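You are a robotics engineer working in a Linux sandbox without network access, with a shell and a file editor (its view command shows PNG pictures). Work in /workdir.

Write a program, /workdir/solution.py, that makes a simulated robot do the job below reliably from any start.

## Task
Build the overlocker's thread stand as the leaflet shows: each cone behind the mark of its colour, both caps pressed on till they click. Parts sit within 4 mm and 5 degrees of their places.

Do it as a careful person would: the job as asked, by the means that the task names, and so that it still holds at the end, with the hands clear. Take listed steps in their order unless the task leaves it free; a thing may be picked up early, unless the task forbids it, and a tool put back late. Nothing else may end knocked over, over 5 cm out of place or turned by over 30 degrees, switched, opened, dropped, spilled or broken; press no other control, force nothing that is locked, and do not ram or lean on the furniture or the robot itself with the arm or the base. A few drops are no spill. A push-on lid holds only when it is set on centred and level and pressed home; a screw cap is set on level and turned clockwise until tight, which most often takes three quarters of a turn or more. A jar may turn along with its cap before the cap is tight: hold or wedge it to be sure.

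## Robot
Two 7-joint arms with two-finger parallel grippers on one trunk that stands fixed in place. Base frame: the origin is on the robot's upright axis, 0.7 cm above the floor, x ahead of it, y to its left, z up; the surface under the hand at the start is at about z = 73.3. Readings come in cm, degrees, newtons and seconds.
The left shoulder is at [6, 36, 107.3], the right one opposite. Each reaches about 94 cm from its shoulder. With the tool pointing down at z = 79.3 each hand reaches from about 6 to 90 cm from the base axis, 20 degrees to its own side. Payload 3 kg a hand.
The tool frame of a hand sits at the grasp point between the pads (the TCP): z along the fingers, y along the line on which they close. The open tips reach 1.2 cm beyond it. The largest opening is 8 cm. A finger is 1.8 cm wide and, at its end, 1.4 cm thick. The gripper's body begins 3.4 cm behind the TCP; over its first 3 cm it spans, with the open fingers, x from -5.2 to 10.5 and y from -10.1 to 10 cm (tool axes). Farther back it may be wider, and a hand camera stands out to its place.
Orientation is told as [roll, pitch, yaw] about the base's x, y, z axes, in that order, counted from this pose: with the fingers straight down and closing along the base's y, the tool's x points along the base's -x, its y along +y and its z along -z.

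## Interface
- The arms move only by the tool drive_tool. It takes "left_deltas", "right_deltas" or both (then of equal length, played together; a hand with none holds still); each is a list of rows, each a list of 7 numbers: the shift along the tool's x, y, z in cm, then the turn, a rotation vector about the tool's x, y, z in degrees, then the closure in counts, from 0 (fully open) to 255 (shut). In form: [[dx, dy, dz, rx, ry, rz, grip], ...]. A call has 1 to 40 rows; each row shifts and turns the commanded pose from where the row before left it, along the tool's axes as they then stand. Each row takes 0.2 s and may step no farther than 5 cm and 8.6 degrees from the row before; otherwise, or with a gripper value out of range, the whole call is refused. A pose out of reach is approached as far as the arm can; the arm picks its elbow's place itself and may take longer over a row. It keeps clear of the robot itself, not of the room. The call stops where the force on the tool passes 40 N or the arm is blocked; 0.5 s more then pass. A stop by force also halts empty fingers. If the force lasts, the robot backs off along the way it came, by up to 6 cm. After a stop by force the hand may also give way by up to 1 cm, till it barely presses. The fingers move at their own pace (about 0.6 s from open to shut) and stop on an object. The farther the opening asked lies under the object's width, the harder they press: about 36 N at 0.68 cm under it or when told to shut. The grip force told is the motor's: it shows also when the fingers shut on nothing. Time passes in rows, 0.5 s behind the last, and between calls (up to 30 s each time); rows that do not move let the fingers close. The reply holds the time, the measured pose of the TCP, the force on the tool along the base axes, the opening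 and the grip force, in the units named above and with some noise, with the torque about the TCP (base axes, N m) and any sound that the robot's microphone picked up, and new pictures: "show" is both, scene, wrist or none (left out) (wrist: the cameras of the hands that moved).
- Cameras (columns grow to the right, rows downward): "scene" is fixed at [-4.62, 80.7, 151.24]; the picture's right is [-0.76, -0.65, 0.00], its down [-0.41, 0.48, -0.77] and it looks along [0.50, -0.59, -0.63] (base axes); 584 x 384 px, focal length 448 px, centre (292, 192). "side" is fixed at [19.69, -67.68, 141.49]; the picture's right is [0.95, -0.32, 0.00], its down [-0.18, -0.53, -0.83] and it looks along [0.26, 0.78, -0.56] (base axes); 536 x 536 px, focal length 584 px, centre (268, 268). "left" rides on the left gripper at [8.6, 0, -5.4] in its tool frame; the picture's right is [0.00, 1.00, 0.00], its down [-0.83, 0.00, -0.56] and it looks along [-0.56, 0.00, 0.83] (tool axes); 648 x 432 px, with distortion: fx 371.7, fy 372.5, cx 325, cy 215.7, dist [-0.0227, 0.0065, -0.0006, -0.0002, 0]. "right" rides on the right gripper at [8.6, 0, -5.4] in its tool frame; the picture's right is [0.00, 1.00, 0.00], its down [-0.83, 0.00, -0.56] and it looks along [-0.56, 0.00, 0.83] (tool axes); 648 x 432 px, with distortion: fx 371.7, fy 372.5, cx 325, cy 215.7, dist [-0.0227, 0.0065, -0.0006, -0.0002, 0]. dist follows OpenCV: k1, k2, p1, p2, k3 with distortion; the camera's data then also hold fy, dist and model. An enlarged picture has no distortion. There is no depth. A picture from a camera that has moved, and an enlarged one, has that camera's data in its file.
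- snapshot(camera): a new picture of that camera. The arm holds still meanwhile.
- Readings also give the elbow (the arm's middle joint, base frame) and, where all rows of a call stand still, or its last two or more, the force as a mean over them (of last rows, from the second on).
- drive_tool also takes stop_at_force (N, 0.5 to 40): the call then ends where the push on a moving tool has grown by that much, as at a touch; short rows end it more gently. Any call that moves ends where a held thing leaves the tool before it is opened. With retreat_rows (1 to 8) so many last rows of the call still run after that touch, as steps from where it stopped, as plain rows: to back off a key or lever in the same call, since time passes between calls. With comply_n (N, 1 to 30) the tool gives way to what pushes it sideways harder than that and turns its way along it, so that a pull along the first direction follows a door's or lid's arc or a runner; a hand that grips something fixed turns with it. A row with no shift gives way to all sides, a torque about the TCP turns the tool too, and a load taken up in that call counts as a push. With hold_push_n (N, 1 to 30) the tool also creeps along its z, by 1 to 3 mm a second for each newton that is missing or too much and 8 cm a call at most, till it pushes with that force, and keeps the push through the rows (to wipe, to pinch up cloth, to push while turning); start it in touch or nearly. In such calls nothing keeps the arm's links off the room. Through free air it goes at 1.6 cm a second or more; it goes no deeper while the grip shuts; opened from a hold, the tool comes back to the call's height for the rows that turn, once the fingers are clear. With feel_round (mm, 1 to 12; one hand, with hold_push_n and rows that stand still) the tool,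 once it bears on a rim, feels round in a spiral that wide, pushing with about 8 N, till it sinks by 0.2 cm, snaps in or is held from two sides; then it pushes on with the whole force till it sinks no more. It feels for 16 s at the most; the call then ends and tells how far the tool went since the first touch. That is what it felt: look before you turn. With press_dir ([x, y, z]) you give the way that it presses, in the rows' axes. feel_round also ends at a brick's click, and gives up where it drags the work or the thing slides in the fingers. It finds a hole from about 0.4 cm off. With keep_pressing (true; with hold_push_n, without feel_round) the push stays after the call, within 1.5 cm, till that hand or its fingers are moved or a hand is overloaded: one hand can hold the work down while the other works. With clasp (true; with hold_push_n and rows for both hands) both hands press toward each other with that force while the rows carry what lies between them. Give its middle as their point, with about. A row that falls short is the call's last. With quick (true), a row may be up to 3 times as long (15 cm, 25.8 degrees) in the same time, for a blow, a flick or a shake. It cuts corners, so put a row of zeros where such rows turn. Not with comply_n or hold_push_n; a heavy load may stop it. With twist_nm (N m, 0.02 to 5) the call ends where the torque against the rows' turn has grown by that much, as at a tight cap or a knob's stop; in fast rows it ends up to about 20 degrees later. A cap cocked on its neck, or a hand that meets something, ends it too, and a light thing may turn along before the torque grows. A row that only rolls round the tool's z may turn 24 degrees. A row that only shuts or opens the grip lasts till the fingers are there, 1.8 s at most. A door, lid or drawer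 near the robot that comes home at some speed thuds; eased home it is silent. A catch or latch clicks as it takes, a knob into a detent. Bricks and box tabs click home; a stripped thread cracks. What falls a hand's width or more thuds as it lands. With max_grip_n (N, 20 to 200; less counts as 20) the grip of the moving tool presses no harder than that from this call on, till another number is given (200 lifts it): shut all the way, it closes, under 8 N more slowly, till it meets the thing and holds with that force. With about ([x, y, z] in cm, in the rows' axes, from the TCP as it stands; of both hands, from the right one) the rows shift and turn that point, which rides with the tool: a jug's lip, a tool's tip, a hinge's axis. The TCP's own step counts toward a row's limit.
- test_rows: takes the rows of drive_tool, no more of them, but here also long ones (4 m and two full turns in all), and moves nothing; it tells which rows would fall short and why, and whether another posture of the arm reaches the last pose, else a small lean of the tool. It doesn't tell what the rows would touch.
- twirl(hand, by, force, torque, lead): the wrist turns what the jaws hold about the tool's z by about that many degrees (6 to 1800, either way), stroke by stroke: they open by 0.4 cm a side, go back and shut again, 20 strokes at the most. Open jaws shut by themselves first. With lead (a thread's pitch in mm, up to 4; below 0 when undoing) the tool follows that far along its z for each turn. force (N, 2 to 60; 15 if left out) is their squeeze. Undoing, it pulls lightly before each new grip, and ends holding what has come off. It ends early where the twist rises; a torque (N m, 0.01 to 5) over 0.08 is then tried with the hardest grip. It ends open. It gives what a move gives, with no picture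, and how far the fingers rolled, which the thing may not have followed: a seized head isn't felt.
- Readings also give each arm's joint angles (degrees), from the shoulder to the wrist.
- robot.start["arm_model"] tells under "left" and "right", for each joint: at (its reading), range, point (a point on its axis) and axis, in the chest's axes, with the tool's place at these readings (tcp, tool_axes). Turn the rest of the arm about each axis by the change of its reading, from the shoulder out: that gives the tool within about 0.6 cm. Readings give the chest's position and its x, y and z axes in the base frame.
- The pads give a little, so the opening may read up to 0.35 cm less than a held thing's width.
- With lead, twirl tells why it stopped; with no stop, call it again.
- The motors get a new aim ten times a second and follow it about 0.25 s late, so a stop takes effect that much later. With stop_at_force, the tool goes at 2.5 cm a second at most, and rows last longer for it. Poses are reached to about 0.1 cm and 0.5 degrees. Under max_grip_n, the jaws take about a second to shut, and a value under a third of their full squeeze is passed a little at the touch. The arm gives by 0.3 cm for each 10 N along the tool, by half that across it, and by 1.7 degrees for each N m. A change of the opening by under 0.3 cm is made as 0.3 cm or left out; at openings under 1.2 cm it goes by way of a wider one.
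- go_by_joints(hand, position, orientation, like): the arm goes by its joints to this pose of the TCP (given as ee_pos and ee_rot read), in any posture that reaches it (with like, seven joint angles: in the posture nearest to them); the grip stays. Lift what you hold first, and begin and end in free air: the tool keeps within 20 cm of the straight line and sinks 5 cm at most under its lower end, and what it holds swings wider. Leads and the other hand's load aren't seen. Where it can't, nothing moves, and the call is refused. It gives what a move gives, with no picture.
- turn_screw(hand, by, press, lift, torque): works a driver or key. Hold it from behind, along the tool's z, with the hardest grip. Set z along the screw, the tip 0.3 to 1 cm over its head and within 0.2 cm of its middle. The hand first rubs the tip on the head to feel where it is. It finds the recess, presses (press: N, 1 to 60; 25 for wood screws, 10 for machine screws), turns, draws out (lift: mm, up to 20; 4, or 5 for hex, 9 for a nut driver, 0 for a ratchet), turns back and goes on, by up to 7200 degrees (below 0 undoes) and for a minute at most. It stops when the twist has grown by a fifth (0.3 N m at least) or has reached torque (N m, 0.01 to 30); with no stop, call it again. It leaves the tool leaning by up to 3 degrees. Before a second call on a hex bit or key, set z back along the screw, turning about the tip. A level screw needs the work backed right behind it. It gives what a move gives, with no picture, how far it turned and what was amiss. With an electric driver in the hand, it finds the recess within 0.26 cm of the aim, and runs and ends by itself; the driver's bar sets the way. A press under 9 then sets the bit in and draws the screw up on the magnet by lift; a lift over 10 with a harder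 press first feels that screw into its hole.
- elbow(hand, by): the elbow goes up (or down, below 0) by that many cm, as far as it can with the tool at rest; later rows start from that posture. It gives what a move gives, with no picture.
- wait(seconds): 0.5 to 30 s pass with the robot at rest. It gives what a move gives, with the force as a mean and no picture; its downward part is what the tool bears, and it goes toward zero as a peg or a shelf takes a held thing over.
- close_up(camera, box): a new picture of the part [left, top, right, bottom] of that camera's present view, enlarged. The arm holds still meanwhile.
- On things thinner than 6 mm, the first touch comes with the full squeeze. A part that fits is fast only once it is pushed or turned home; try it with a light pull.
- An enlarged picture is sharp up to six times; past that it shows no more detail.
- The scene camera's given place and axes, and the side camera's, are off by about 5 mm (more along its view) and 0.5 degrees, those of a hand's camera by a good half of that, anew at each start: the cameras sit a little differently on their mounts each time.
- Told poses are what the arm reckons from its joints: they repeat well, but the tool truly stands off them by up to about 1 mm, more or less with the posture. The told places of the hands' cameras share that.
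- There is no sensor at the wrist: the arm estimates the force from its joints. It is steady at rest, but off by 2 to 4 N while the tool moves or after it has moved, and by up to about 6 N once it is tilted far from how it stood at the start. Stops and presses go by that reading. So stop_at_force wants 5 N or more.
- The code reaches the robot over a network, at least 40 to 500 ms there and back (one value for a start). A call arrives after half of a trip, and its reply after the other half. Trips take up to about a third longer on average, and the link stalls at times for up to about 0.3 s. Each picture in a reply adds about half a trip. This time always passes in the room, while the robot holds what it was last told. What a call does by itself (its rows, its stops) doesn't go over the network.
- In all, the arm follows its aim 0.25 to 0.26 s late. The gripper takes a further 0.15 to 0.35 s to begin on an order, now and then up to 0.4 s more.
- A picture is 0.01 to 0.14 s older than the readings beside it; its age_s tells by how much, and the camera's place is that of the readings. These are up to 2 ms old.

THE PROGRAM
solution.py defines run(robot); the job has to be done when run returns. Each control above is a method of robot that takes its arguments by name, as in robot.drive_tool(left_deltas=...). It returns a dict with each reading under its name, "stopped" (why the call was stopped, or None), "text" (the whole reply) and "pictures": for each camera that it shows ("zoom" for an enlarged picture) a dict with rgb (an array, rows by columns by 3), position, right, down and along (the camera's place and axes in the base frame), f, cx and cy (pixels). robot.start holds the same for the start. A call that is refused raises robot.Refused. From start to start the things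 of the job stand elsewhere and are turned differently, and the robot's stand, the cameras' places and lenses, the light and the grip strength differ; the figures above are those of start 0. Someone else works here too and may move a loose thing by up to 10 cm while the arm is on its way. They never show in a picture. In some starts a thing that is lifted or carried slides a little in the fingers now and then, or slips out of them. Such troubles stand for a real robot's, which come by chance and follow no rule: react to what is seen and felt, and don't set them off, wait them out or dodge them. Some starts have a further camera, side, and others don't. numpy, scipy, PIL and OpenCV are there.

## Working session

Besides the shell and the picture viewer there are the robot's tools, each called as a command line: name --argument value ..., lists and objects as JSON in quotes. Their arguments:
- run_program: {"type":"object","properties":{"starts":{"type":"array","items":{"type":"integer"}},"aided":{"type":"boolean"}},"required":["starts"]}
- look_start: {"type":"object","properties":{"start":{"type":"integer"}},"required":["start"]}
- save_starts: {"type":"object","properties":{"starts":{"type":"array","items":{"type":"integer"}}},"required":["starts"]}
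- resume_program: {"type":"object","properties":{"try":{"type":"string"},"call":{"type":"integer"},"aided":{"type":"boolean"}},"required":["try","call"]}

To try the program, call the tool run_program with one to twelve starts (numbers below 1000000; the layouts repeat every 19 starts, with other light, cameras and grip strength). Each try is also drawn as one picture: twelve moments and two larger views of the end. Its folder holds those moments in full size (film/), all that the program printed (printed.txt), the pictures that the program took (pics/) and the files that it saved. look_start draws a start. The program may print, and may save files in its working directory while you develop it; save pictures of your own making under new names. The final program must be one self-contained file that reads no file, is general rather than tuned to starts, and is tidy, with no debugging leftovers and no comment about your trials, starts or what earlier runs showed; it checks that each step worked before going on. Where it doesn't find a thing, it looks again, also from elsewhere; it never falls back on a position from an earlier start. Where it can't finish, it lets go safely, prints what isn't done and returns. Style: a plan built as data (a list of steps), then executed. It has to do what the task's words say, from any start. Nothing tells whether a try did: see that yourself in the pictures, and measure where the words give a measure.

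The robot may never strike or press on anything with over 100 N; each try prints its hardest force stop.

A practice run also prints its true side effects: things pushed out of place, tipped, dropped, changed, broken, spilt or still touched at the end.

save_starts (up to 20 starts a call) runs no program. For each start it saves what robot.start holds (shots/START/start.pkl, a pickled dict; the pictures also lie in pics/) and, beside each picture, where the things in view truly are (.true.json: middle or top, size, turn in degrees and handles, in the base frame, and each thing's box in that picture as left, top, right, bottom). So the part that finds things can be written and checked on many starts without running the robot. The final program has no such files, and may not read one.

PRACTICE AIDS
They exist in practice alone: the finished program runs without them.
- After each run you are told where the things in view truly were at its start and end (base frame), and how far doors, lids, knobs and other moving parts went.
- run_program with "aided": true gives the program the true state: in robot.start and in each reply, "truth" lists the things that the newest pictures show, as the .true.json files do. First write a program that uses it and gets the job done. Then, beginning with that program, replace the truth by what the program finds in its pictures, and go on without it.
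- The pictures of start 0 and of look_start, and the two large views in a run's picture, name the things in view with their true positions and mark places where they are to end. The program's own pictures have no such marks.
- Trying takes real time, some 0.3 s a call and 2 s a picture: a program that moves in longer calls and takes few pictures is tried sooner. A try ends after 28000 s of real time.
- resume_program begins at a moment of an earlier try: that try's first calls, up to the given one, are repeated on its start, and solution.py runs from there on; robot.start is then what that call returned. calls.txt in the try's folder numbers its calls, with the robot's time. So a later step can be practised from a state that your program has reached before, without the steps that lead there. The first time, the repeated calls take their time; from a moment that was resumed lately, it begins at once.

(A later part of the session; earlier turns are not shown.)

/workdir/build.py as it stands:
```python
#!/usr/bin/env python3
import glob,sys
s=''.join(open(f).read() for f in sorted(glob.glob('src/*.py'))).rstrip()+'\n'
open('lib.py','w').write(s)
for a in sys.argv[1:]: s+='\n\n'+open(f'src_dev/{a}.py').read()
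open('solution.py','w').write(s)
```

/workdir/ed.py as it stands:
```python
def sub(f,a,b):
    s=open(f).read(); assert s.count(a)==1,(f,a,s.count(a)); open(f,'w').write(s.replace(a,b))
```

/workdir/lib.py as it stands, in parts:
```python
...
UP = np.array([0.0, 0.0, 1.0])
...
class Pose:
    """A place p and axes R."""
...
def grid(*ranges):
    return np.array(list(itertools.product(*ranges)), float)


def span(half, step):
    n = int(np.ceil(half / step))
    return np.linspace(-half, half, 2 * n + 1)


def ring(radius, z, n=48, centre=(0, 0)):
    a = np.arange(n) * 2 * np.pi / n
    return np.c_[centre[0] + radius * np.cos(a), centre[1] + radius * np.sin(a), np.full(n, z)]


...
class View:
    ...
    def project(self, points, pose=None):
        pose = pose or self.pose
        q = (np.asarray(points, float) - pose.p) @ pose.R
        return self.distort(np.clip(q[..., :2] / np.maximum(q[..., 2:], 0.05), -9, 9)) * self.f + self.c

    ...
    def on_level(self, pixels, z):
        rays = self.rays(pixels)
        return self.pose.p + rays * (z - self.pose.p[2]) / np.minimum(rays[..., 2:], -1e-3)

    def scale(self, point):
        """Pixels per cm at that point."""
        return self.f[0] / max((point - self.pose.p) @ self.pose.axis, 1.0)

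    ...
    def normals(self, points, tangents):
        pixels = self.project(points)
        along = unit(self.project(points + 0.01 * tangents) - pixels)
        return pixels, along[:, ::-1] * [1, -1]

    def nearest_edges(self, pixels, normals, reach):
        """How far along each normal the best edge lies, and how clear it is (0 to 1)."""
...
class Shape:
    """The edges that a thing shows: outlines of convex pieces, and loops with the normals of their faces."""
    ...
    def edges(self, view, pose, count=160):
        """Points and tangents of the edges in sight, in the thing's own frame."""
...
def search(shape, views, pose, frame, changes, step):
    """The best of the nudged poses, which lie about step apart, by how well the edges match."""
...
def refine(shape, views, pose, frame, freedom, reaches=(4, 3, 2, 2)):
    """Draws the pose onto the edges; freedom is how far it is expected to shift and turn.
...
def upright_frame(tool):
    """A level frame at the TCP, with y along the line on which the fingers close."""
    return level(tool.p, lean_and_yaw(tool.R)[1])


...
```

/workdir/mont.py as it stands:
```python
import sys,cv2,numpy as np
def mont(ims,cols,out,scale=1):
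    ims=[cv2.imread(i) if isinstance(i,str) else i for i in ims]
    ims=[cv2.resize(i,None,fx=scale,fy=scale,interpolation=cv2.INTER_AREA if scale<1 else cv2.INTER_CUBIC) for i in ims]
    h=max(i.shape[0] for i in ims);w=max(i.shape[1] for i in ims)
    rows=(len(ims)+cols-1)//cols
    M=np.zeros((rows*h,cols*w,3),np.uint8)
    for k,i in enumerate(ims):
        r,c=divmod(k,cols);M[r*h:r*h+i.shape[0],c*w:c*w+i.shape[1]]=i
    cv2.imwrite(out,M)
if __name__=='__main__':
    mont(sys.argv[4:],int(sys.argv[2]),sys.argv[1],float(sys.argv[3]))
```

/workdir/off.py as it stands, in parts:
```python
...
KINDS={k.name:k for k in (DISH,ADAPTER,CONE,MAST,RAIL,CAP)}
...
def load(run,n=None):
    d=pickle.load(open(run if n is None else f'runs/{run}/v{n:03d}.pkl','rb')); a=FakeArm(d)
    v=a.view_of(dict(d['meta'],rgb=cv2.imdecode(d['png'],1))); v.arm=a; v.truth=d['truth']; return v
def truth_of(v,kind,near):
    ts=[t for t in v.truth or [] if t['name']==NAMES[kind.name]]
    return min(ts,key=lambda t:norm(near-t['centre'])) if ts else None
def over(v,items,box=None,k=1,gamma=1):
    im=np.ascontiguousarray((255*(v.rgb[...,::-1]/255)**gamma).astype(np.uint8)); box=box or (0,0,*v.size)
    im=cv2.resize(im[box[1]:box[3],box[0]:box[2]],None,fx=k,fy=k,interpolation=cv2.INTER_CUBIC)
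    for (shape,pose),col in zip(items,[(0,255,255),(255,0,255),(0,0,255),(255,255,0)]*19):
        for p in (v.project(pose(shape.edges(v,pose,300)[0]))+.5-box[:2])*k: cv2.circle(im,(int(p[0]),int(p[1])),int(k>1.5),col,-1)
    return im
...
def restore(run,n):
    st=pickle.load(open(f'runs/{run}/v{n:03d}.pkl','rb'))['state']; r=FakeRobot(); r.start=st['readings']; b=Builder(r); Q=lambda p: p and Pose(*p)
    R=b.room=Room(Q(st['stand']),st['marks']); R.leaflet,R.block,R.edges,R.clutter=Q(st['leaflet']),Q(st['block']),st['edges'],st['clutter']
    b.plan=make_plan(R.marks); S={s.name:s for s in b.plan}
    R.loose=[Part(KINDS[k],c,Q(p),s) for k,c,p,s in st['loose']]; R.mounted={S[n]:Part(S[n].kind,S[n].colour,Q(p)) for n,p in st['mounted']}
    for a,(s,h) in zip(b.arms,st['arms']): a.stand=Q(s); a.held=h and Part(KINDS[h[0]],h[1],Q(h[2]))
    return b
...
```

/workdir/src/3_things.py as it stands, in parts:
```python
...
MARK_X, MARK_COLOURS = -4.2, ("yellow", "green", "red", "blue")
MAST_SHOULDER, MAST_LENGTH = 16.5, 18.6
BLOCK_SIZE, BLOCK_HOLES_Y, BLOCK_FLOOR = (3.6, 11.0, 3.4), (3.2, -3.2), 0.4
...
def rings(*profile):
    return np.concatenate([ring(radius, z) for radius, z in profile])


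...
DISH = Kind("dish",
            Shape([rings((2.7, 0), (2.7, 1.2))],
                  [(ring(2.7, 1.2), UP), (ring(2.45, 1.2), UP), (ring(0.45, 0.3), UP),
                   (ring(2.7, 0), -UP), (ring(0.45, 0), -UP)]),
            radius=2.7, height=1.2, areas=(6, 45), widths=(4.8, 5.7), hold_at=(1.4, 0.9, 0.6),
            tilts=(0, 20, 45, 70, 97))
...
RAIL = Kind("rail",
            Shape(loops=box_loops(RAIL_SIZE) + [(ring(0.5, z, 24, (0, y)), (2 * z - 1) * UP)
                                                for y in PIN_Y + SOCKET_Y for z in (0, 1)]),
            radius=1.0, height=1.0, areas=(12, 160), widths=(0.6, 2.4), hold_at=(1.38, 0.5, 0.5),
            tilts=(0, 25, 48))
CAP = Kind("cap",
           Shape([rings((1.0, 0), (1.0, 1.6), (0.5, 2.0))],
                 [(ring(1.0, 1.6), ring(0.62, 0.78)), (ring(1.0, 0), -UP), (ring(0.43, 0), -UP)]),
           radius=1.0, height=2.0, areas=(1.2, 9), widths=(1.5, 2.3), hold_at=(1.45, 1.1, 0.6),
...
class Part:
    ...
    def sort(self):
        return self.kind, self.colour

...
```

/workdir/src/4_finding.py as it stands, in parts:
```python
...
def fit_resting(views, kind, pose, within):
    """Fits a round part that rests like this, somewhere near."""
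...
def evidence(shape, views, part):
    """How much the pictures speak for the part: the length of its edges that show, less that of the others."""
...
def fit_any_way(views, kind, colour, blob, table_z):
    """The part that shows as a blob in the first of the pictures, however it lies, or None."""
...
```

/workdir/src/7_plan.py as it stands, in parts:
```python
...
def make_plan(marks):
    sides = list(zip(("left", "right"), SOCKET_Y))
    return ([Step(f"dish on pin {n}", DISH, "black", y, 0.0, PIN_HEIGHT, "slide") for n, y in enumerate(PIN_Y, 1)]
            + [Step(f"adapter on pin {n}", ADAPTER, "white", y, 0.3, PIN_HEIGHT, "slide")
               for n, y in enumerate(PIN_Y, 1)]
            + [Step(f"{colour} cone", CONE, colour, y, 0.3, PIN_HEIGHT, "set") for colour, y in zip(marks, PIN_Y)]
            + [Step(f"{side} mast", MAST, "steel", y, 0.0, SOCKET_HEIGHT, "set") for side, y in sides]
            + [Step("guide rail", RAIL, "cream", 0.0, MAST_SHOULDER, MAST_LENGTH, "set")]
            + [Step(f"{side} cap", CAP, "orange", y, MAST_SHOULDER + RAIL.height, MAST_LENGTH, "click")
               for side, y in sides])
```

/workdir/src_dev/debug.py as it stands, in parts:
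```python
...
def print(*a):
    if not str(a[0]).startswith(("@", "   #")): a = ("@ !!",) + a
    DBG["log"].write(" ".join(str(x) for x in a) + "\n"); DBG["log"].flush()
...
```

```bash
cd /workdir && for a in "010_start40 dish.on.pin.3" "010_start39 dish.on.pin.3" "009_start4 dish.on.pin.4"; do set -- $a; awk "/=== $2/,/@ result $2/" runs/$1/log.txt | grep -E "^@|stop_at" | sed -E 's/q \[[^]]*\]//; s/true-in-tool.*//; s/\(left hand\).*//; s/\(right hand\).*//' | cut -c1-170; done
```

```text
@ === dish on pin 3 cpu 34
@ take right dish [ 71.69 -13.31  74.17] tilt 0 open 6.9 lean,yaw [ -0. -24.   0.] 120 cost 5.5
@ resting dish v127 sup 0.77 True tilt 0.0 err [-0.06  0.05  0.07] truetilt 0 moved [ 0.15 -0.04  0.  ]
   #129 333.4 r4 {'stop_at_force': 9.0} [71.88, -13.37, 75.15] [-0.1, -23.8, 120.3] F [1.5, 1.1, 0.5] w 6.91 0.1   
@ grip dish v134 sup 0.68 foot [ 0.65 -0.    1.56] axis [-23.17  -0.09] tilt 0.3 err [-0.06 -0.05 -0.09] truetilt 0 
@ stand sup 0.00 [0. 0. 0.] 0.0
@ grip dish v136 sup 0.63 foot [0.37 0.01 1.69] axis [-22.62  -0.1 ] tilt 0.9 err [ 0.24 -0.01 -0.15] truetilt 0 
@ stand sup 0.00 [0. 0. 0.] 0.0
   #138 361.1 r17 {'stop_at_force': 9.0} [56.9, 17.92, 85.13] [-0.3, -23.6, -2.3] F [-0.1, 0.1, 0.4] w 5.29 34.1  STOP stopped in row 9 
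@ grip dish v139 sup 0.75 foot [0.36 0.01 1.72] axis [-22.08  -0.11] tilt 0.9 err [ 0.25  0.   -0.09] truetilt 1 
@ stand sup 0.99 [ 0.05 -0.04 -0.05] -0.04
@ grip dish v141 sup 0.77 foot [0.36 0.02 1.7 ] axis [-22.11  -0.1 ] tilt 0.9 err [ 0.27 -0.01 -0.08] truetilt 1 
@ stand sup 1.00 [ 0.03 -0.05 -0.  ] 0.0
   #143 368.1 r18 {'stop_at_force': 9.0} [56.93, 17.84, 85.13] [0.0, -23.0, -2.4] F [0.8, -0.2, 1.3] w 5.29 34.5  STOP stopped in row 10 
@ grip dish v144 sup 0.77 foot [0.34 0.01 1.71] axis [-21.61  -0.1 ] tilt 0.8 err [ 0.28  0.03 -0.08] truetilt 0 
@ stand sup 1.00 [ 0.04 -0.02 -0.03] -0.04
@ grip dish v146 sup 0.77 foot [ 0.35 -0.    1.73] axis [-21.69  -0.09] tilt 0.8 err [ 0.3  -0.07 -0.16] truetilt 0 
@ stand sup 1.00 [ 0.03 -0.1  -0.  ] -0.0
   #151 381.6 r18 {'stop_at_force': 9.0} [57.21, 17.76, 81.75] [0.1, -22.6, -2.4] F [3.4, 3.5, 1.1] w 5.29 34.3   
@ seated dish True v155 sup 0.88 col 1.0 local [ 0.   -0.07 -0.16] tilt 0.4 err [-0.03 -0.03 -0.09] truetilt 0
@ result dish on pin 3 True
@ === dish on pin 3 cpu 14
@ take right dish [ 64.86 -20.79  74.13] tilt 0 open 6.9 lean,yaw [  0. -12.   0.] -20 cost 5.0
@ resting dish v76 sup 0.83 True tilt 0.0 err [-0.05  0.09  0.03] truetilt 0 moved [-0.01 -0.02  0.  ]
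   #78 175.1 r5 {'stop_at_force': 9.0} [64.83, -20.87, 75.09] [0.0, -12.2, -20.1] F [0.3, 0.0, 1.6] w 6.9 0.0   
@ grip dish v82 sup 0.70 foot [ 0.31 -0.02  1.51] axis [-12.26  -0.04] tilt 0.1 err [-0.12  0.06 -0.  ] truetilt 0 
@ stand sup 1.00 [-0.02 -0.01 -0.  ] -0.03
@ grip dish v84 sup 0.70 foot [0.31 0.   1.51] axis [-12.18  -0.06] tilt 0.0 err [-0.07  0.    0.05] truetilt 0 
@ stand sup 0.98 [-0.01  0.01 -0.01] -0.03
   #88 196.2 r19 {'stop_at_force': 9.0} [64.32, 12.48, 84.73] [-0.1, -12.3, 2.8] F [0.0, 0.3, -1.1] w 5.28 28.0  STOP stopped in row 10 
@ grip dish v89 sup 0.58 foot [0.02 0.   1.63] axis [-11.93  -0.08] tilt 0.3 err [ 0.25 -0.   -0.07] truetilt 1 
@ stand sup 0.99 [ 0.02 -0.02  0.  ] -0.02
@ grip dish v91 sup 0.79 foot [0.04 0.01 1.72] axis [-12.05  -0.1 ] tilt 0.2 err [ 0.24 -0.01 -0.1 ] truetilt 1 
@ stand sup 0.98 [ 0.   -0.   -0.02] -0.02
   #94 205.1 r18 {'stop_at_force': 9.0} [64.16, 12.4, 81.18] [0.0, -12.4, 2.7] F [4.2, -0.7, 2.8] w 5.24 27.0   
@ seated dish True v98 sup 0.91 col 0.94 local [0.   0.02 0.01] tilt 0.1 err [-0.05  0.04  0.04] truetilt 0
@ result dish on pin 3 True
@ === dish on pin 4 cpu 14
@ take right dish [ 87.4  -16.04  75.36] tilt 0 open 6.9 lean,yaw [  0. -24.   0.] -10 cost 6.5
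@ resting dish v93 sup 0.72 True tilt 180.0 err [-0.08  0.05  0.06] truetilt 0 moved [0.02 0.09 1.2 ]
   #95 240.6 r5 {'stop_at_force': 9.0} [87.45, -15.97, 76.37] [0.1, -23.9, -10.1] F [0.4, 2.8, 0.6] w 6.9 0.1   
@ grip dish v99 sup 0.66 foot [ 0.7  -0.01  1.46] axis [-24.2    0.08] tilt 1.1 err [-0.03  0.01  0.06] truetilt 0 
@ stand sup 0.90 [ 0.01  0.05 -0.03] -0.01
@ grip dish v101 sup 0.69 foot [ 0.7  -0.01  1.44] axis [-24.32   0.07] tilt 0.2 err [-0.07  0.01  0.07] truetilt 1 
@ stand sup 0.99 [ 0.    0.06 -0.02] -0.01
   #105 264.5 r16 {'stop_at_force': 9.0} [66.62, 14.06, 86.1] [0.2, -24.9, 17.7] F [-0.8, 1.2, 0.0] w 5.3 25.7  STOP stopped in row 9 
@ grip dish v106 sup 0.78 foot [ 0.78 -0.03  1.39] axis [-27.57   0.06] tilt 3.9 err [-0.15 -0.1   0.01] truetilt 3 
@ stand sup 0.99 [-0.01  0.03 -0.03] -0.0
@ grip dish v108 sup 0.86 foot [ 0.79 -0.05  1.41] axis [-27.67   0.  ] tilt 4.0 err [-0.08 -0.05  0.04] truetilt 3 
@ stand sup 0.99 [-0.    0.04 -0.03] -0.01
   #111 275.0 r17 {'stop_at_force': 9.0} [66.55, 14.03, 83.19] [-0.1, -28.7, 17.8] F [-0.8, 0.9, 1.0] w 5.3 26.6   
@ seated dish True v115 sup 0.86 col 0.92 local [ 0.    0.09 -0.03] tilt 0.2 err [-0.02  0.02  0.03] truetilt 0
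@ result dish on pin 4 True
```

```bash
cd /workdir && python3 -c "
from off import *
ims=[]
for run,n,m in [('010_start40',136,134),('010_start40',136,139),('010_start39',89,84),('010_start39',89,91)]:
    v=load(run,n); a=load(run,m).arm
    ims.append(over(v,[(DISH.shape,v.arm.pose*a.held.pose)],(150,130,500,432),2.4,0.5))
mont(ims,2,'v/a.jpg')"
```

```text
(no output)
```

View /workdir/v/a.jpg

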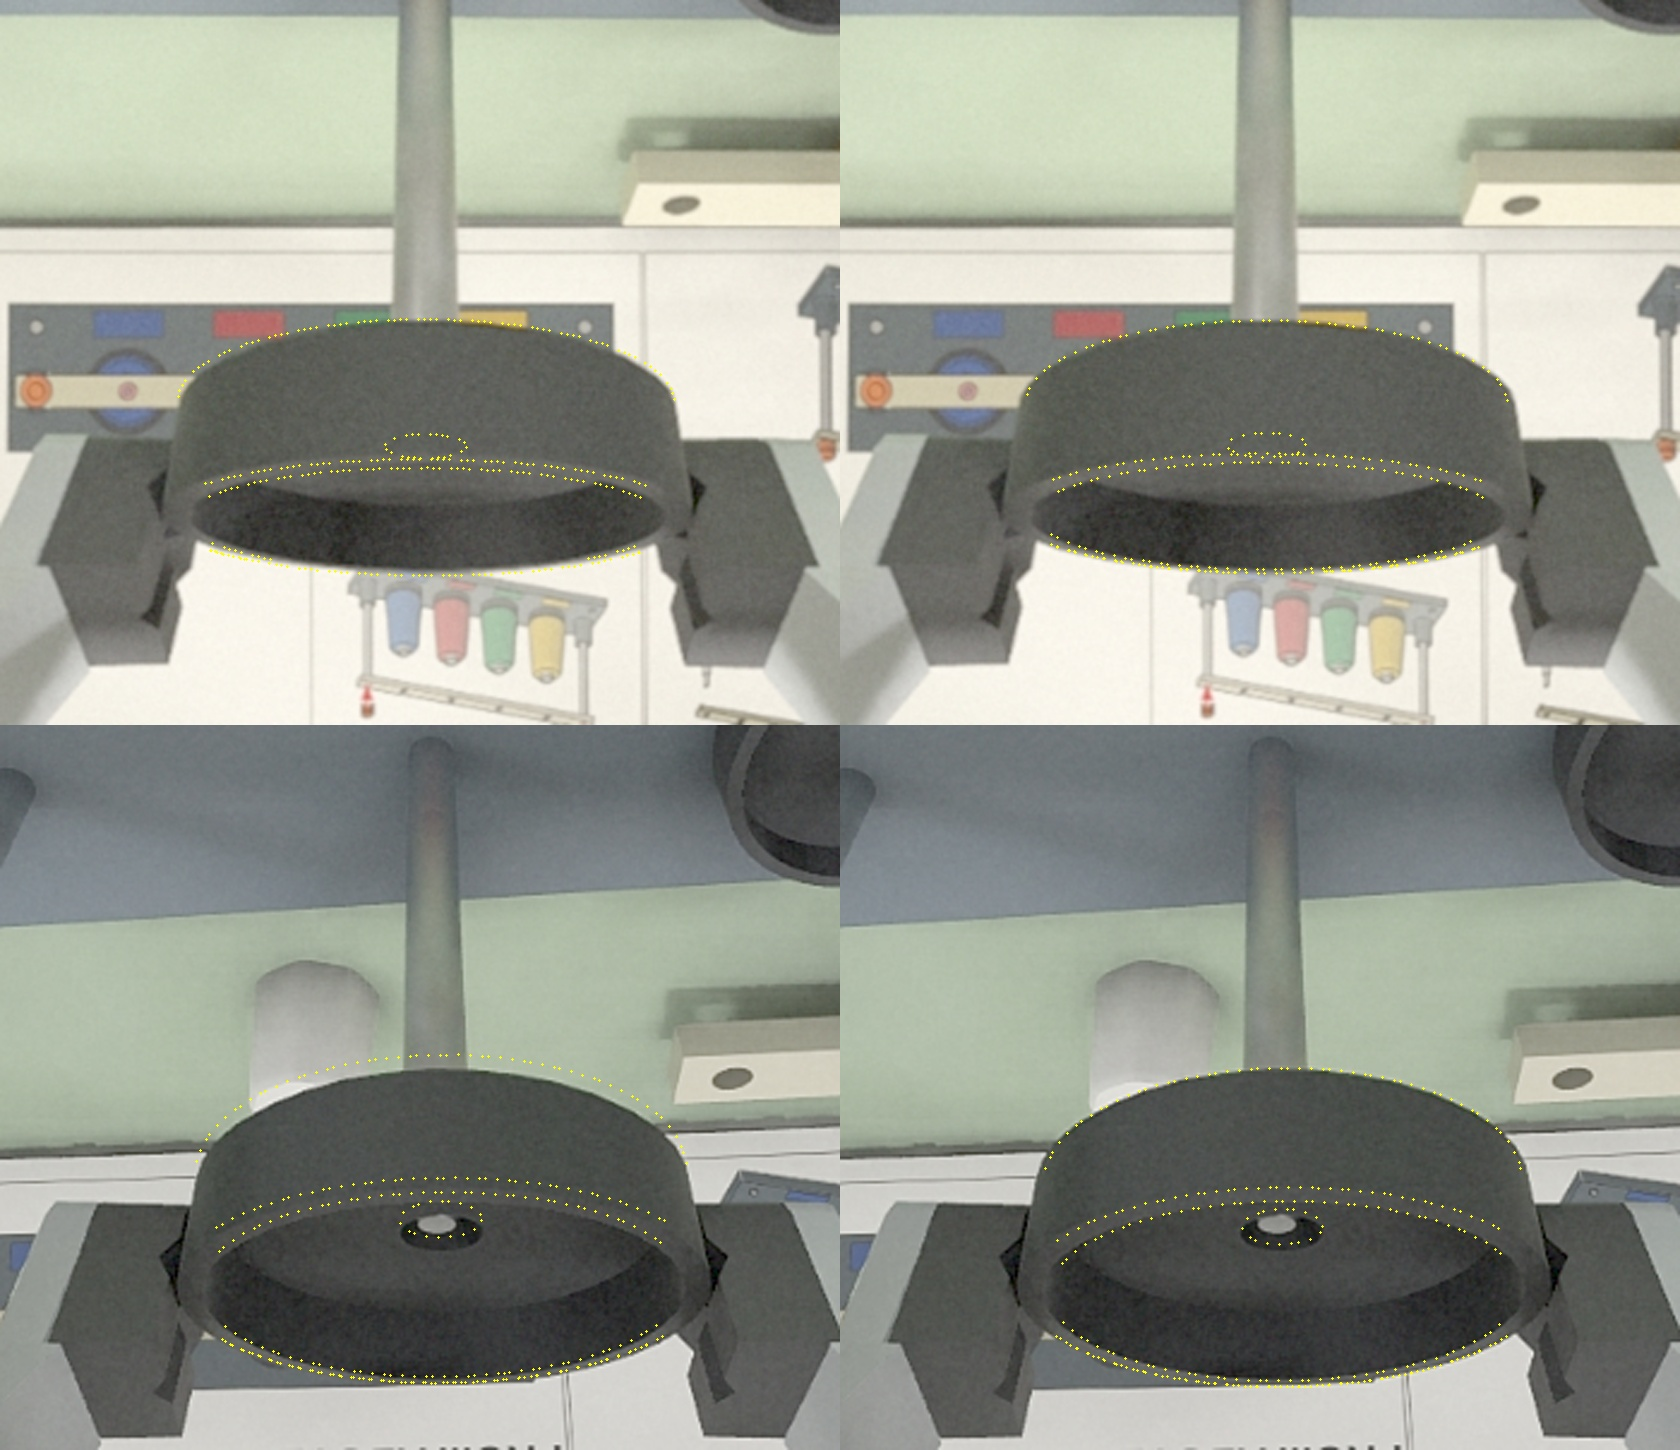

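```bash
cd /workdir && cat > t17.py <<'EOF'
from off import *
def samples(kind,what='grip',runs=('009','010')):
    out=[]
    for f in sorted(sum((glob.glob(f'runs/{r}*/log.txt') for r in runs),[])):
        run=f.split('/')[1]; first=True
        for l in open(f):
            if l.startswith('@ take'): first=True
            m=re.match(rf'@ {what} {kind} (?:True )?v(\d+) sup (\S+).*err \[(.*?)\]',l)
            if m and first:
                first=False
                if norm(np.array(m[3].split(),float))<0.22: out.append((run,int(m[1]),float(m[2])))
    return out
if __name__=='__main__':
    ims=[]
    for kind in ('cap','adapter'):
        S=samples(kind); print(kind,len(S),np.sort([s[2] for s in S]))
        for run,n,s in S[::len(S)//4][:4]:
            v=load(run,n); a=v.arm
            ims.append(over(v,[(a.held.kind.shape,a.pose*a.held.pose)],(235,190,415,432),2.4,0.9))
    mont(ims,4,'v/a.jpg')
EOF
python3 t17.py
```

```text
cap 13 [0.46 0.66 0.68 0.7  0.72 0.74 0.75 0.78 0.79 0.81 0.83 0.9  0.93]
adapter 52 [0.64 0.65 0.66 0.66 0.66 0.66 0.67 0.67 0.67 0.68 0.68 0.68 0.68 0.69 0.7  0.7  0.7  0.7  0.71 0.71 0.71 0.71 0.71 0.71 0.72 0.72 0.73 0.73 0.73 0.74 0.74 0.74 0.74 0.75 0.75 0.75 0.75 0.76 0.76
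 0.77 0.77 0.77 0.78 0.78 0.8  0.8  0.81 0.81 0.81 0.82 0.82 0.87]
```

View /workdir/v/a.jpg

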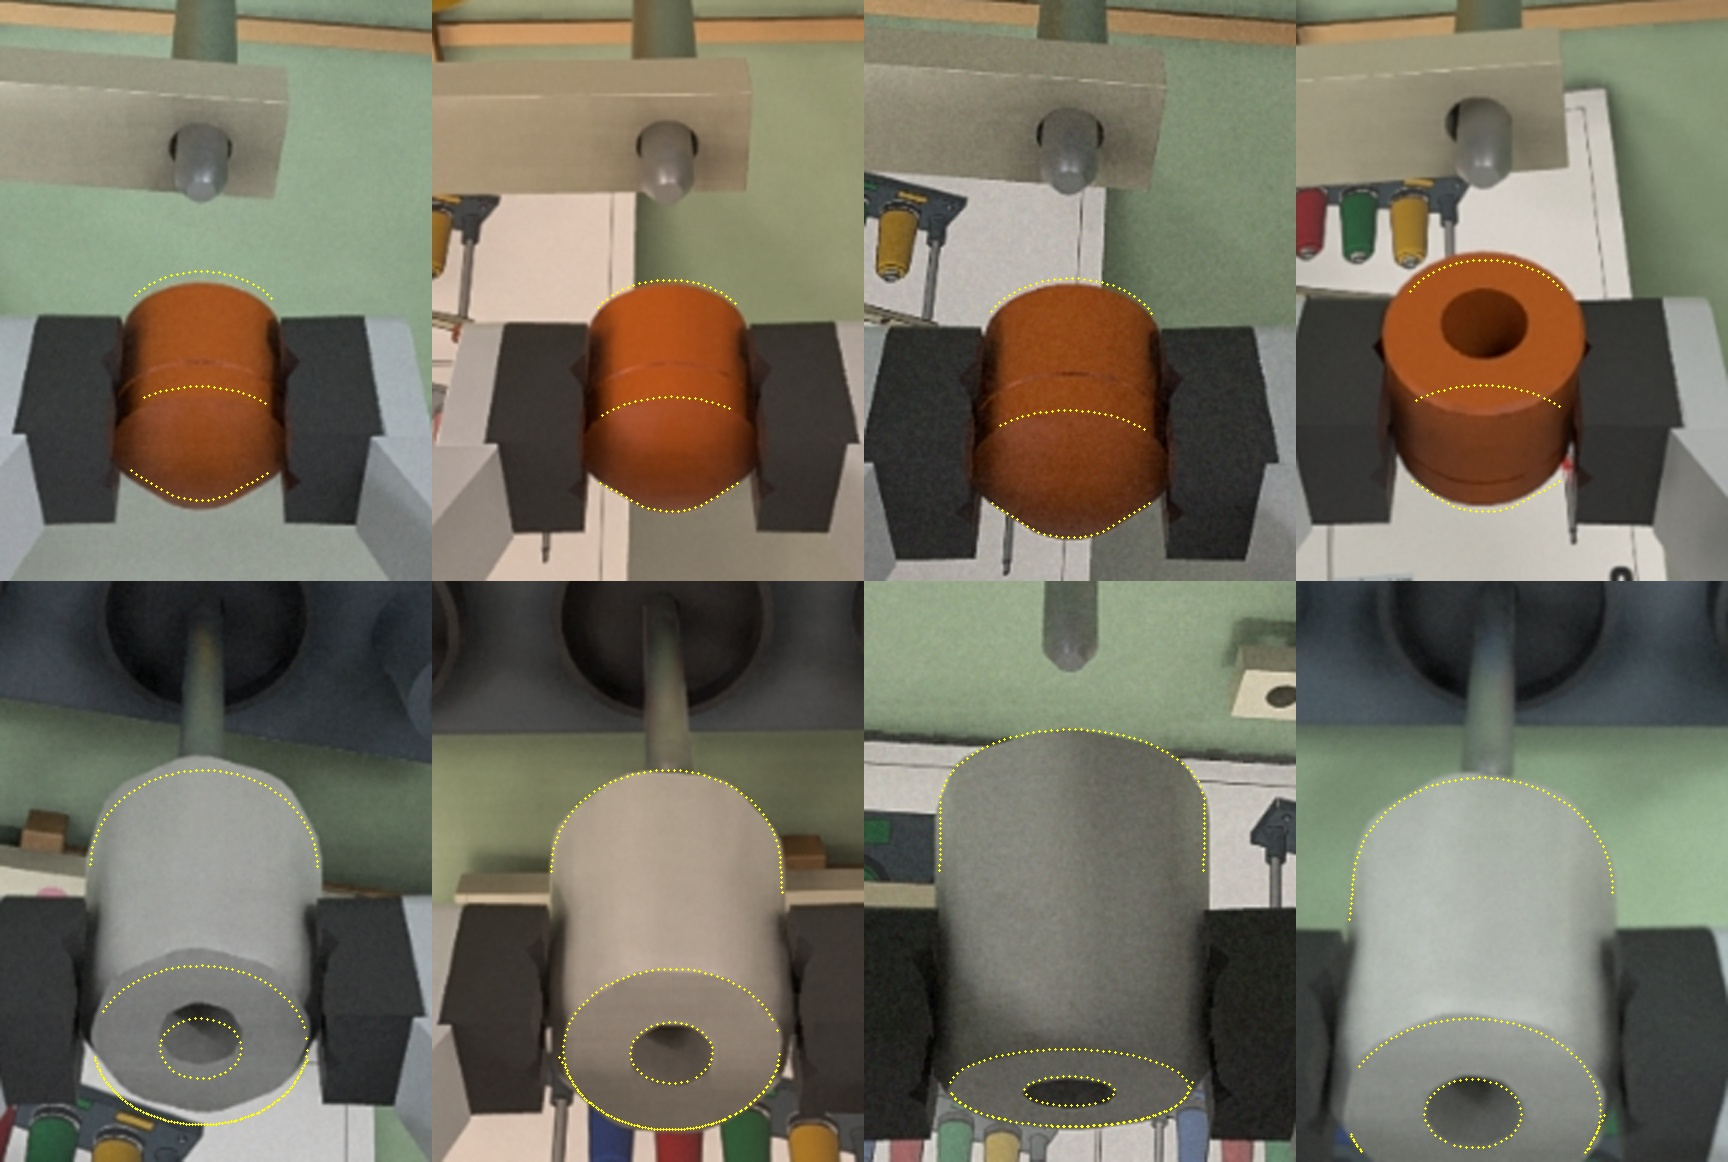

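```bash
cd /workdir && cat > t18.py <<'EOF'
from t17 import *
import sys
from scipy.optimize import minimize
kind=sys.argv[1]
S=samples(kind); S=[s for s in S if s[2]>0.5]; S=S[::max(1,len(S)//16)]
V=[load(r,n) for r,n,_ in S]
R=samples(kind,'resting'); R=R[::max(1,len(R)//12)]; W=[load(r,n) for r,n,_ in R]
if kind=='dish':
    x0=np.array([2.62,0.1,2.7,2.7,2.45,1.2,0.45,0.3])
    mk=lambda x:Shape([rings((x[0],0),(x[2],x[1]),(x[3],x[5]))],[(ring(x[3],x[5]),UP),(ring(x[4],x[5]),UP),(ring(x[6],x[7]),0.45*UP)])
else:
    x0=np.array([0.95,0.05,1.0,1.0,1.6,0.75,1.85,0.4,2.0])
    mk=lambda x:Shape([rings((x[0],0),(x[2],x[1]),(x[3],x[4]),(x[5],x[6]),(x[7],x[8]))],[(ring(x[3],x[4]),ring(0.62,0.78))])
K=KINDS[kind]
P0=[]
for v in V:
    a=v.arm; fr=upright_frame(a.pose); p,_=search(mk(x0),[v],a.pose*a.held.pose,fr,grid([0],[0],span(0.3,0.03),[0],[0],[0]),0.08); P0.append((v,p,fr,(0.003, 0.03, 0.2, 0.1, 1.0, 0.3)))
for v in W:
    t=truth_of(v,K,v.tool.p-UP*6); p=Pose(np.array(t['centre'])-UP*K.height/2)
    if t['tilt']<5: p,_=fit_resting([v],K,p,0.4); P0.append((v,p,p,(0.5,0.5,0.003,0,0,0)))
def score(shape,pr=False):
    tot=[];sup=[]
    for v,p,fr,free in P0:
        pose,s=refine(shape,[v],p,fr,free,(4,2,2)); pts,tg=shape.edges(v,pose); px,nr=v.normals(pose(pts),tg@pose.R.T); o,w=v.nearest_edges(px,nr,3)
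        tot.append(np.mean(np.minimum(2*w,1)/(1+(o/1.0)**2))); sup.append(s)
    if pr: print(np.array(sup))
    return np.mean(tot)
print(score(K.shape,True),score(mk(x0),True))
x=x0.copy(); best=score(mk(x))
for d in (0.04,0.04,0.02,0.02,0.01):
    for i in range(len(x)):
        for s in (d,-d):
            y=x.copy(); y[i]+=s; sc=score(mk(y))
            if sc>best: x,best=y,sc; break
    print(x,best)
score(mk(x),True)
EOF
(python3 t18.py dish > /tmp/a.txt & python3 t18.py cap > /tmp/b.txt; wait; cat /tmp/a.txt /tmp/b.txt)
```

```text
[0.72 0.67 0.71 0.82 0.77 0.61 0.75 0.73 0.72 0.74 0.68 0.71 0.66 0.69 0.63 0.84 0.72 0.68 0.85 0.96 0.95 0.93 0.93 0.83 0.96 0.94 0.93 0.77 0.93 0.98 0.84 0.85 0.92 0.97]
[0.85 0.82 0.82 0.9  0.88 0.84 0.85 0.78 0.83 0.86 0.85 0.87 0.78 0.83 0.85 0.85 0.86 0.79 0.95 0.98 0.94 0.93 0.93 0.94 0.96 0.93 0.94 0.89 0.95 0.98 0.94 0.91 0.95 0.96]
0.7639934814829944 0.8283205942338558
[2.58 0.1  2.7  2.7  2.45 1.2  0.41 0.34] 0.8429869451658288
[2.58 0.1  2.7  2.7  2.45 1.2  0.45 0.38] 0.8569009409970759
[2.6  0.1  2.7  2.7  2.45 1.2  0.45 0.4 ] 0.8607230142966312
[2.6  0.1  2.7  2.7  2.45 1.2  0.45 0.4 ] 0.8607230142966312
[2.59 0.11 2.7  2.7  2.44 1.2  0.45 0.4 ] 0.8619766791823613
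[0.91 0.89 0.85 0.93 0.95 0.88 0.91 0.85 0.89 0.91 0.88 0.87 0.83 0.88 0.93 0.9  0.91 0.87 0.98 0.98 0.98 0.94 0.95 0.98 0.97 0.92 0.93 0.91 0.98 0.98 0.98 0.96 0.98 0.97]
[0.63 0.66 0.74 0.69 0.82 0.65 0.68 0.62 0.93 0.6  0.73 0.74 0.99 0.98 1.   0.98 0.93 1.   0.97]
[0.82 0.83 0.82 0.86 0.86 0.9  0.83 0.78 0.86 0.81 0.85 0.84 0.99 0.97 1.   0.98 0.99 1.   0.98]
0.7856044666472026 0.8439264661950492
[0.95 0.09 1.   1.   1.6  0.71 1.85 0.44 2.04] 0.9097446552832988
[0.95 0.09 1.   1.   1.6  0.67 1.85 0.44 2.04] 0.9183303993713384
[0.95 0.07 1.   1.   1.6  0.69 1.85 0.42 2.04] 0.922032425704758
[0.95 0.07 1.   1.   1.58 0.69 1.85 0.42 2.04] 0.922385314393001
[0.95 0.06 1.   1.   1.59 0.68 1.85 0.42 2.04] 0.9279620589045836
[0.98 0.99 0.93 0.95 0.95 0.99 0.97 0.94 0.96 0.92 0.98 0.98 0.98 0.97 1.   0.98 0.99 1.   0.98]
```

```bash
cd /workdir && python3 - <<'EOF'
from ed import sub
f='src/3_things.py'
sub(f,'''            Shape([rings((2.7, 0), (2.7, 1.2))],
                  [(ring(2.7, 1.2), UP), (ring(2.45, 1.2), UP), (ring(0.45, 0.3), UP),
                   (ring(2.7, 0), -UP), (ring(0.45, 0), -UP)]),''','''            Shape([rings((2.6, 0), (2.7, 0.1), (2.7, 1.2))],
                  [(ring(2.7, 1.2), UP), (ring(2.45, 1.2), UP), (ring(0.45, DISH_FLOOR), 0.45 * UP),
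                   (ring(2.6, 0), -UP), (ring(0.45, 0), -UP)]),''')
sub(f,'''           Shape([rings((1.0, 0), (1.0, 1.6), (0.5, 2.0))],
                 [(ring(1.0, 1.6), ring(0.62, 0.78)), (ring(1.0, 0), -UP), (ring(0.43, 0), -UP)]),''','''           Shape([rings((0.95, 0), (1.0, 0.06), (1.0, 1.6), (0.42, 2.03))],
                 [(ring(1.0, 1.6), ring(0.62, 0.78)), (ring(0.96, 0), -UP), (ring(0.43, 0), -UP)]),''')
sub(f,'MAST_SHOULDER, MAST_LENGTH =','DISH_FLOOR = 0.4\nMAST_SHOULDER, MAST_LENGTH =')
s=open('src/7_plan.py').read().replace('y, 0.3, PIN','y, DISH_FLOOR, PIN'); open('src/7_plan.py','w').write(s)
EOF
./build.py; cat t12.py; grep -H "@ examine" runs/009*/log.txt runs/010*/log.txt | cut -c6-200; ls runs/010_start4[13]/blob*
```

```text
from t10 import *
import time,sys
ims=[]; SZ=560 if len(sys.argv)>1 else 280
for run,k,c,ns,t in samples():
    if len(ns)<4 or t['centre'][2]>90 or (len(sys.argv)>1 and k not in sys.argv[1:]): continue
    kind=KINDS[k]; b=restore(run,ns[0]); room=b.room; views=[load(run,n) for n in ns]; v=views[0]
    blobs=room.unexplained(v).blobs(c,room.table_z+2,kind.areas[0],2*kind.areas[1])
    if not blobs: print(run,k,ns,'no blob'); continue
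    blob=min(blobs,key=lambda bl:norm(bl-v.project(t['centre']),axis=1).min())
    t0=time.time(); p=fit_any_way(views,kind,c,blob,room.table_z)
    if p is None: print(run,k,ns,None); continue
    print(run[-2:],k,ns[0],f'sup {p.score:.2f} ev {evidence(kind.shape,views,p):.1f} tilt {p.tilt:.1f} true {t["tilt"]} err',p.centre-t['centre'],f'{time.time()-t0:.1f}s', kind is not RAIL and np.array([colour_share(v,kind,c,p.pose)[0] for v in views]))
    v=views[1]; h=int(np.clip(0.75*v.scale(p.centre)*max(kind.height,2*kind.radius,40*(kind is RAIL)),50,200)); x,y=np.clip(v.project(t['centre']).astype(int),h,v.size-h)
    ims.append(cv2.resize(over(v,[(kind.shape,p.pose)],(x-h,y-h,x+h,y+h),SZ/2/h,0.7),(SZ,SZ)))
mont(ims,1680//SZ,'v/a.jpg')
009_start1/log.txt:@ examine adapter white v171 from 171 to 177 (array([63.59, -6.79, 74.65]), 0.9, 'tilt 96.0 err [0.09 0.01 0.05] truetilt 96')
009_start1/log.txt:@ examine adapter white v191 from 191 to 197 (array([50.82,  2.76, 74.69]), 0.69, 'tilt 0.0 err [ 0.02  0.06 -0.01] truetilt 0')
009_start1/log.txt:@ examine cone blue v288 from 288 to 292 (array([82.58, 56.6 , 75.53]), 0.64, 'tilt 94.1 err [-0.02  0.1   0.03] truetilt 94')
009_start1/log.txt:@ examine cone blue v306 from 306 to 312 (array([51.62,  3.68, 75.46]), 0.82, 'tilt 94.2 err [ 0.02 -0.02 -0.04] truetilt 94')
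009_start1/log.txt:@ examine cone blue v326 from 326 to 332 (array([50.47,  3.23, 78.34]), 0.92, 'tilt 0.0 err [0.07 0.03 0.04] truetilt 0')
010_start40/log.txt:@ examine dish black v41 from 41 to 47 (array([34.63, -1.12, 74.17]), 0.85, 'tilt 0.0 err [ 0.03 -0.02  0.07] truetilt 0')
010_start40/log.txt:@ examine dish black v63 from 63 to 69 (array([51.41, 38.06, 75.01]), 0.8, 'tilt 21.0 err [0.01 0.06 0.01] truetilt 21')
010_start40/log.txt:@ examine dish black v82 from 82 to 88 (array([41.02, 33.57, 74.17]), 0.85, 'tilt 0.0 err [0.02 0.07 0.07] truetilt 0')
010_start41/log.txt:@ examine dish black v49 from 49 to 55 None
010_start41/log.txt:@ examine dish black v57 from 57 to 63 (array([56.69, 18.52, 75.35]), 0.76, 'tilt 0.0 err [-0.01  0.02  0.05] truetilt 0')
010_start41/log.txt:@ examine cap orange v78 from 78 to 84 (array([44.14, 16.72, 73.92]), 0.86, 'tilt 179.5 err [ 5.44 -6.08 -0.38] truetilt 0')
010_start43/log.txt:@ examine dish black v97 from 97 to 103 (array([ 63.13, -24.94,  74.81]), 0.78, 'tilt 0.0 err [0.03 0.06 0.01] truetilt 0')
010_start43/log.txt:@ examine mast steel v361 from 361 to 367 (array([48.63, 33.2 , 74.79]), 0.92, 'tilt 89.9 err [ 0.03  0.1  -0.01] truetilt 90')
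010_start43/log.txt:@ examine cap orange v430 from 430 to 436 (array([60.04, 21.55, 74.71]), 0.85, 'tilt 178.2 err [ 0.04 -0.05 -0.49] truetilt 0')
010_start43/log.txt:@ examine cap orange v452 from 452 to 458 (array([44.77, 19.94, 75.21]), 0.6, 'tilt 0.0 err [-0.03  0.04  0.01] truetilt 90')
010_start43/log.txt:@ examine cap orange v528 from 528 to 534 (array([53.97, 34.61, 74.82]), 0.63, 'tilt 22.9 err [ 0.07 -0.09 -0.38] truetilt 90')
010_start43/log.txt:@ examine cap orange v548 from 548 to 554 (array([53.45, 35.05, 75.21]), 0.53, 'tilt 0.0 err [-0.05 -0.05  0.01] truetilt 90')
010_start43/log.txt:@ examine cap orange v585 from 585 to 591 (array([80.23, 25.76, 75.22]), 0.86, 'tilt 144.2 err [ 0.03 -0.14 -0.08] truetilt 141')
runs/010_start41/blob049.pkl
runs/010_start41/blob057.pkl
runs/010_start41/blob078.pkl
runs/010_start43/blob097.pkl
runs/010_start43/blob361.pkl
runs/010_start43/blob430.pkl
runs/010_start43/blob452.pkl
runs/010_start43/blob528.pkl
runs/010_start43/blob548.pkl
runs/010_start43/blob585.pkl
```

```bash
cd /workdir && cat > t19.py <<'EOF'
# replays all 'examine' calls of runs: t19.py runprefixes kinds
from off import *
import sys,time
def exams(prefixes,kinds):
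    for f in sorted(sum((glob.glob(f'runs/{r}*/log.txt') for r in prefixes),[])):
        run=f.split('/')[1]
        for m in re.finditer(r'@ examine (\w+) (\w+) v(\d+) from (\d+) to (\d+)',open(f).read()):
            if kinds and m[1] not in kinds: continue
            ns=[int(m[3])]+[n for n in range(int(m[4])+1,int(m[5])+1) if glob.glob(f'runs/{run}/v{n:03d}.pkl')]
            yield run,KINDS[m[1]],m[2],ns,pickle.load(open(f'runs/{run}/blob{int(m[4]):03d}.pkl','rb'))
if __name__=='__main__':
    ims=[]
    for run,kind,c,ns,blob in exams(sys.argv[1].split(','),sys.argv[2:]):
        room=restore(run,ns[0]).room; views=[load(run,n) for n in ns]; t0=time.time()
        p=fit_any_way(views,kind,c,blob,room.table_z); spot=views[0].on_level(blob.mean(0),room.table_z+1.5); t=truth_of(views[-1],kind,spot) or dict(centre=spot,tilt=None)
        print(run,kind.name,ns[0],'true',t['tilt'],round(t['centre'][2]-room.table_z,2),p and f'sup {p.score:.2f} ev {evidence(kind.shape,views,p):.1f} tilt {p.tilt:.1f} err {p.centre-t["centre"]}',f'{time.time()-t0:.1f}s')
        for v in (views+views[-1:]*3)[:4]:
            cc=p.centre if p else spot
            h=int(np.clip(0.95*v.scale(cc)*max(kind.height,2*kind.radius,40*(kind is RAIL)),20,200)); x,y=np.clip(v.project(cc).astype(int),h,v.size-h)
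            ims.append(cv2.resize(over(v,[(kind.shape,p.pose)] if p else [],(x-h,y-h,x+h,y+h),200/2/h,0.7),(200,200)))
    mont(ims,8,'v/a.jpg')
EOF
python3 t19.py 010 cap
```

```text
010_start41 cap 78 true 0 0.95 sup 1.00 ev 13.8 tilt 0.0 err [ 5.44 -6.09  0.05] 3.8s
010_start43 cap 430 true 0 0.99 sup 0.99 ev 13.6 tilt 0.0 err [ 0.   -0.05  0.01] 4.1s
010_start43 cap 452 true 90 0.99 sup 0.60 ev 8.5 tilt 0.0 err [-0.02  0.04  0.01] 4.7s
010_start43 cap 528 true 90 0.99 sup 0.63 ev 8.5 tilt 23.9 err [ 0.08 -0.09 -0.37] 3.9s
010_start43 cap 548 true 90 0.99 sup 0.54 ev 7.9 tilt 0.0 err [-0.05 -0.05  0.01] 4.5s
010_start43 cap 585 true 141 1.09 sup 0.88 ev 12.2 tilt 143.8 err [ 0.04 -0.12 -0.08] 3.7s
```

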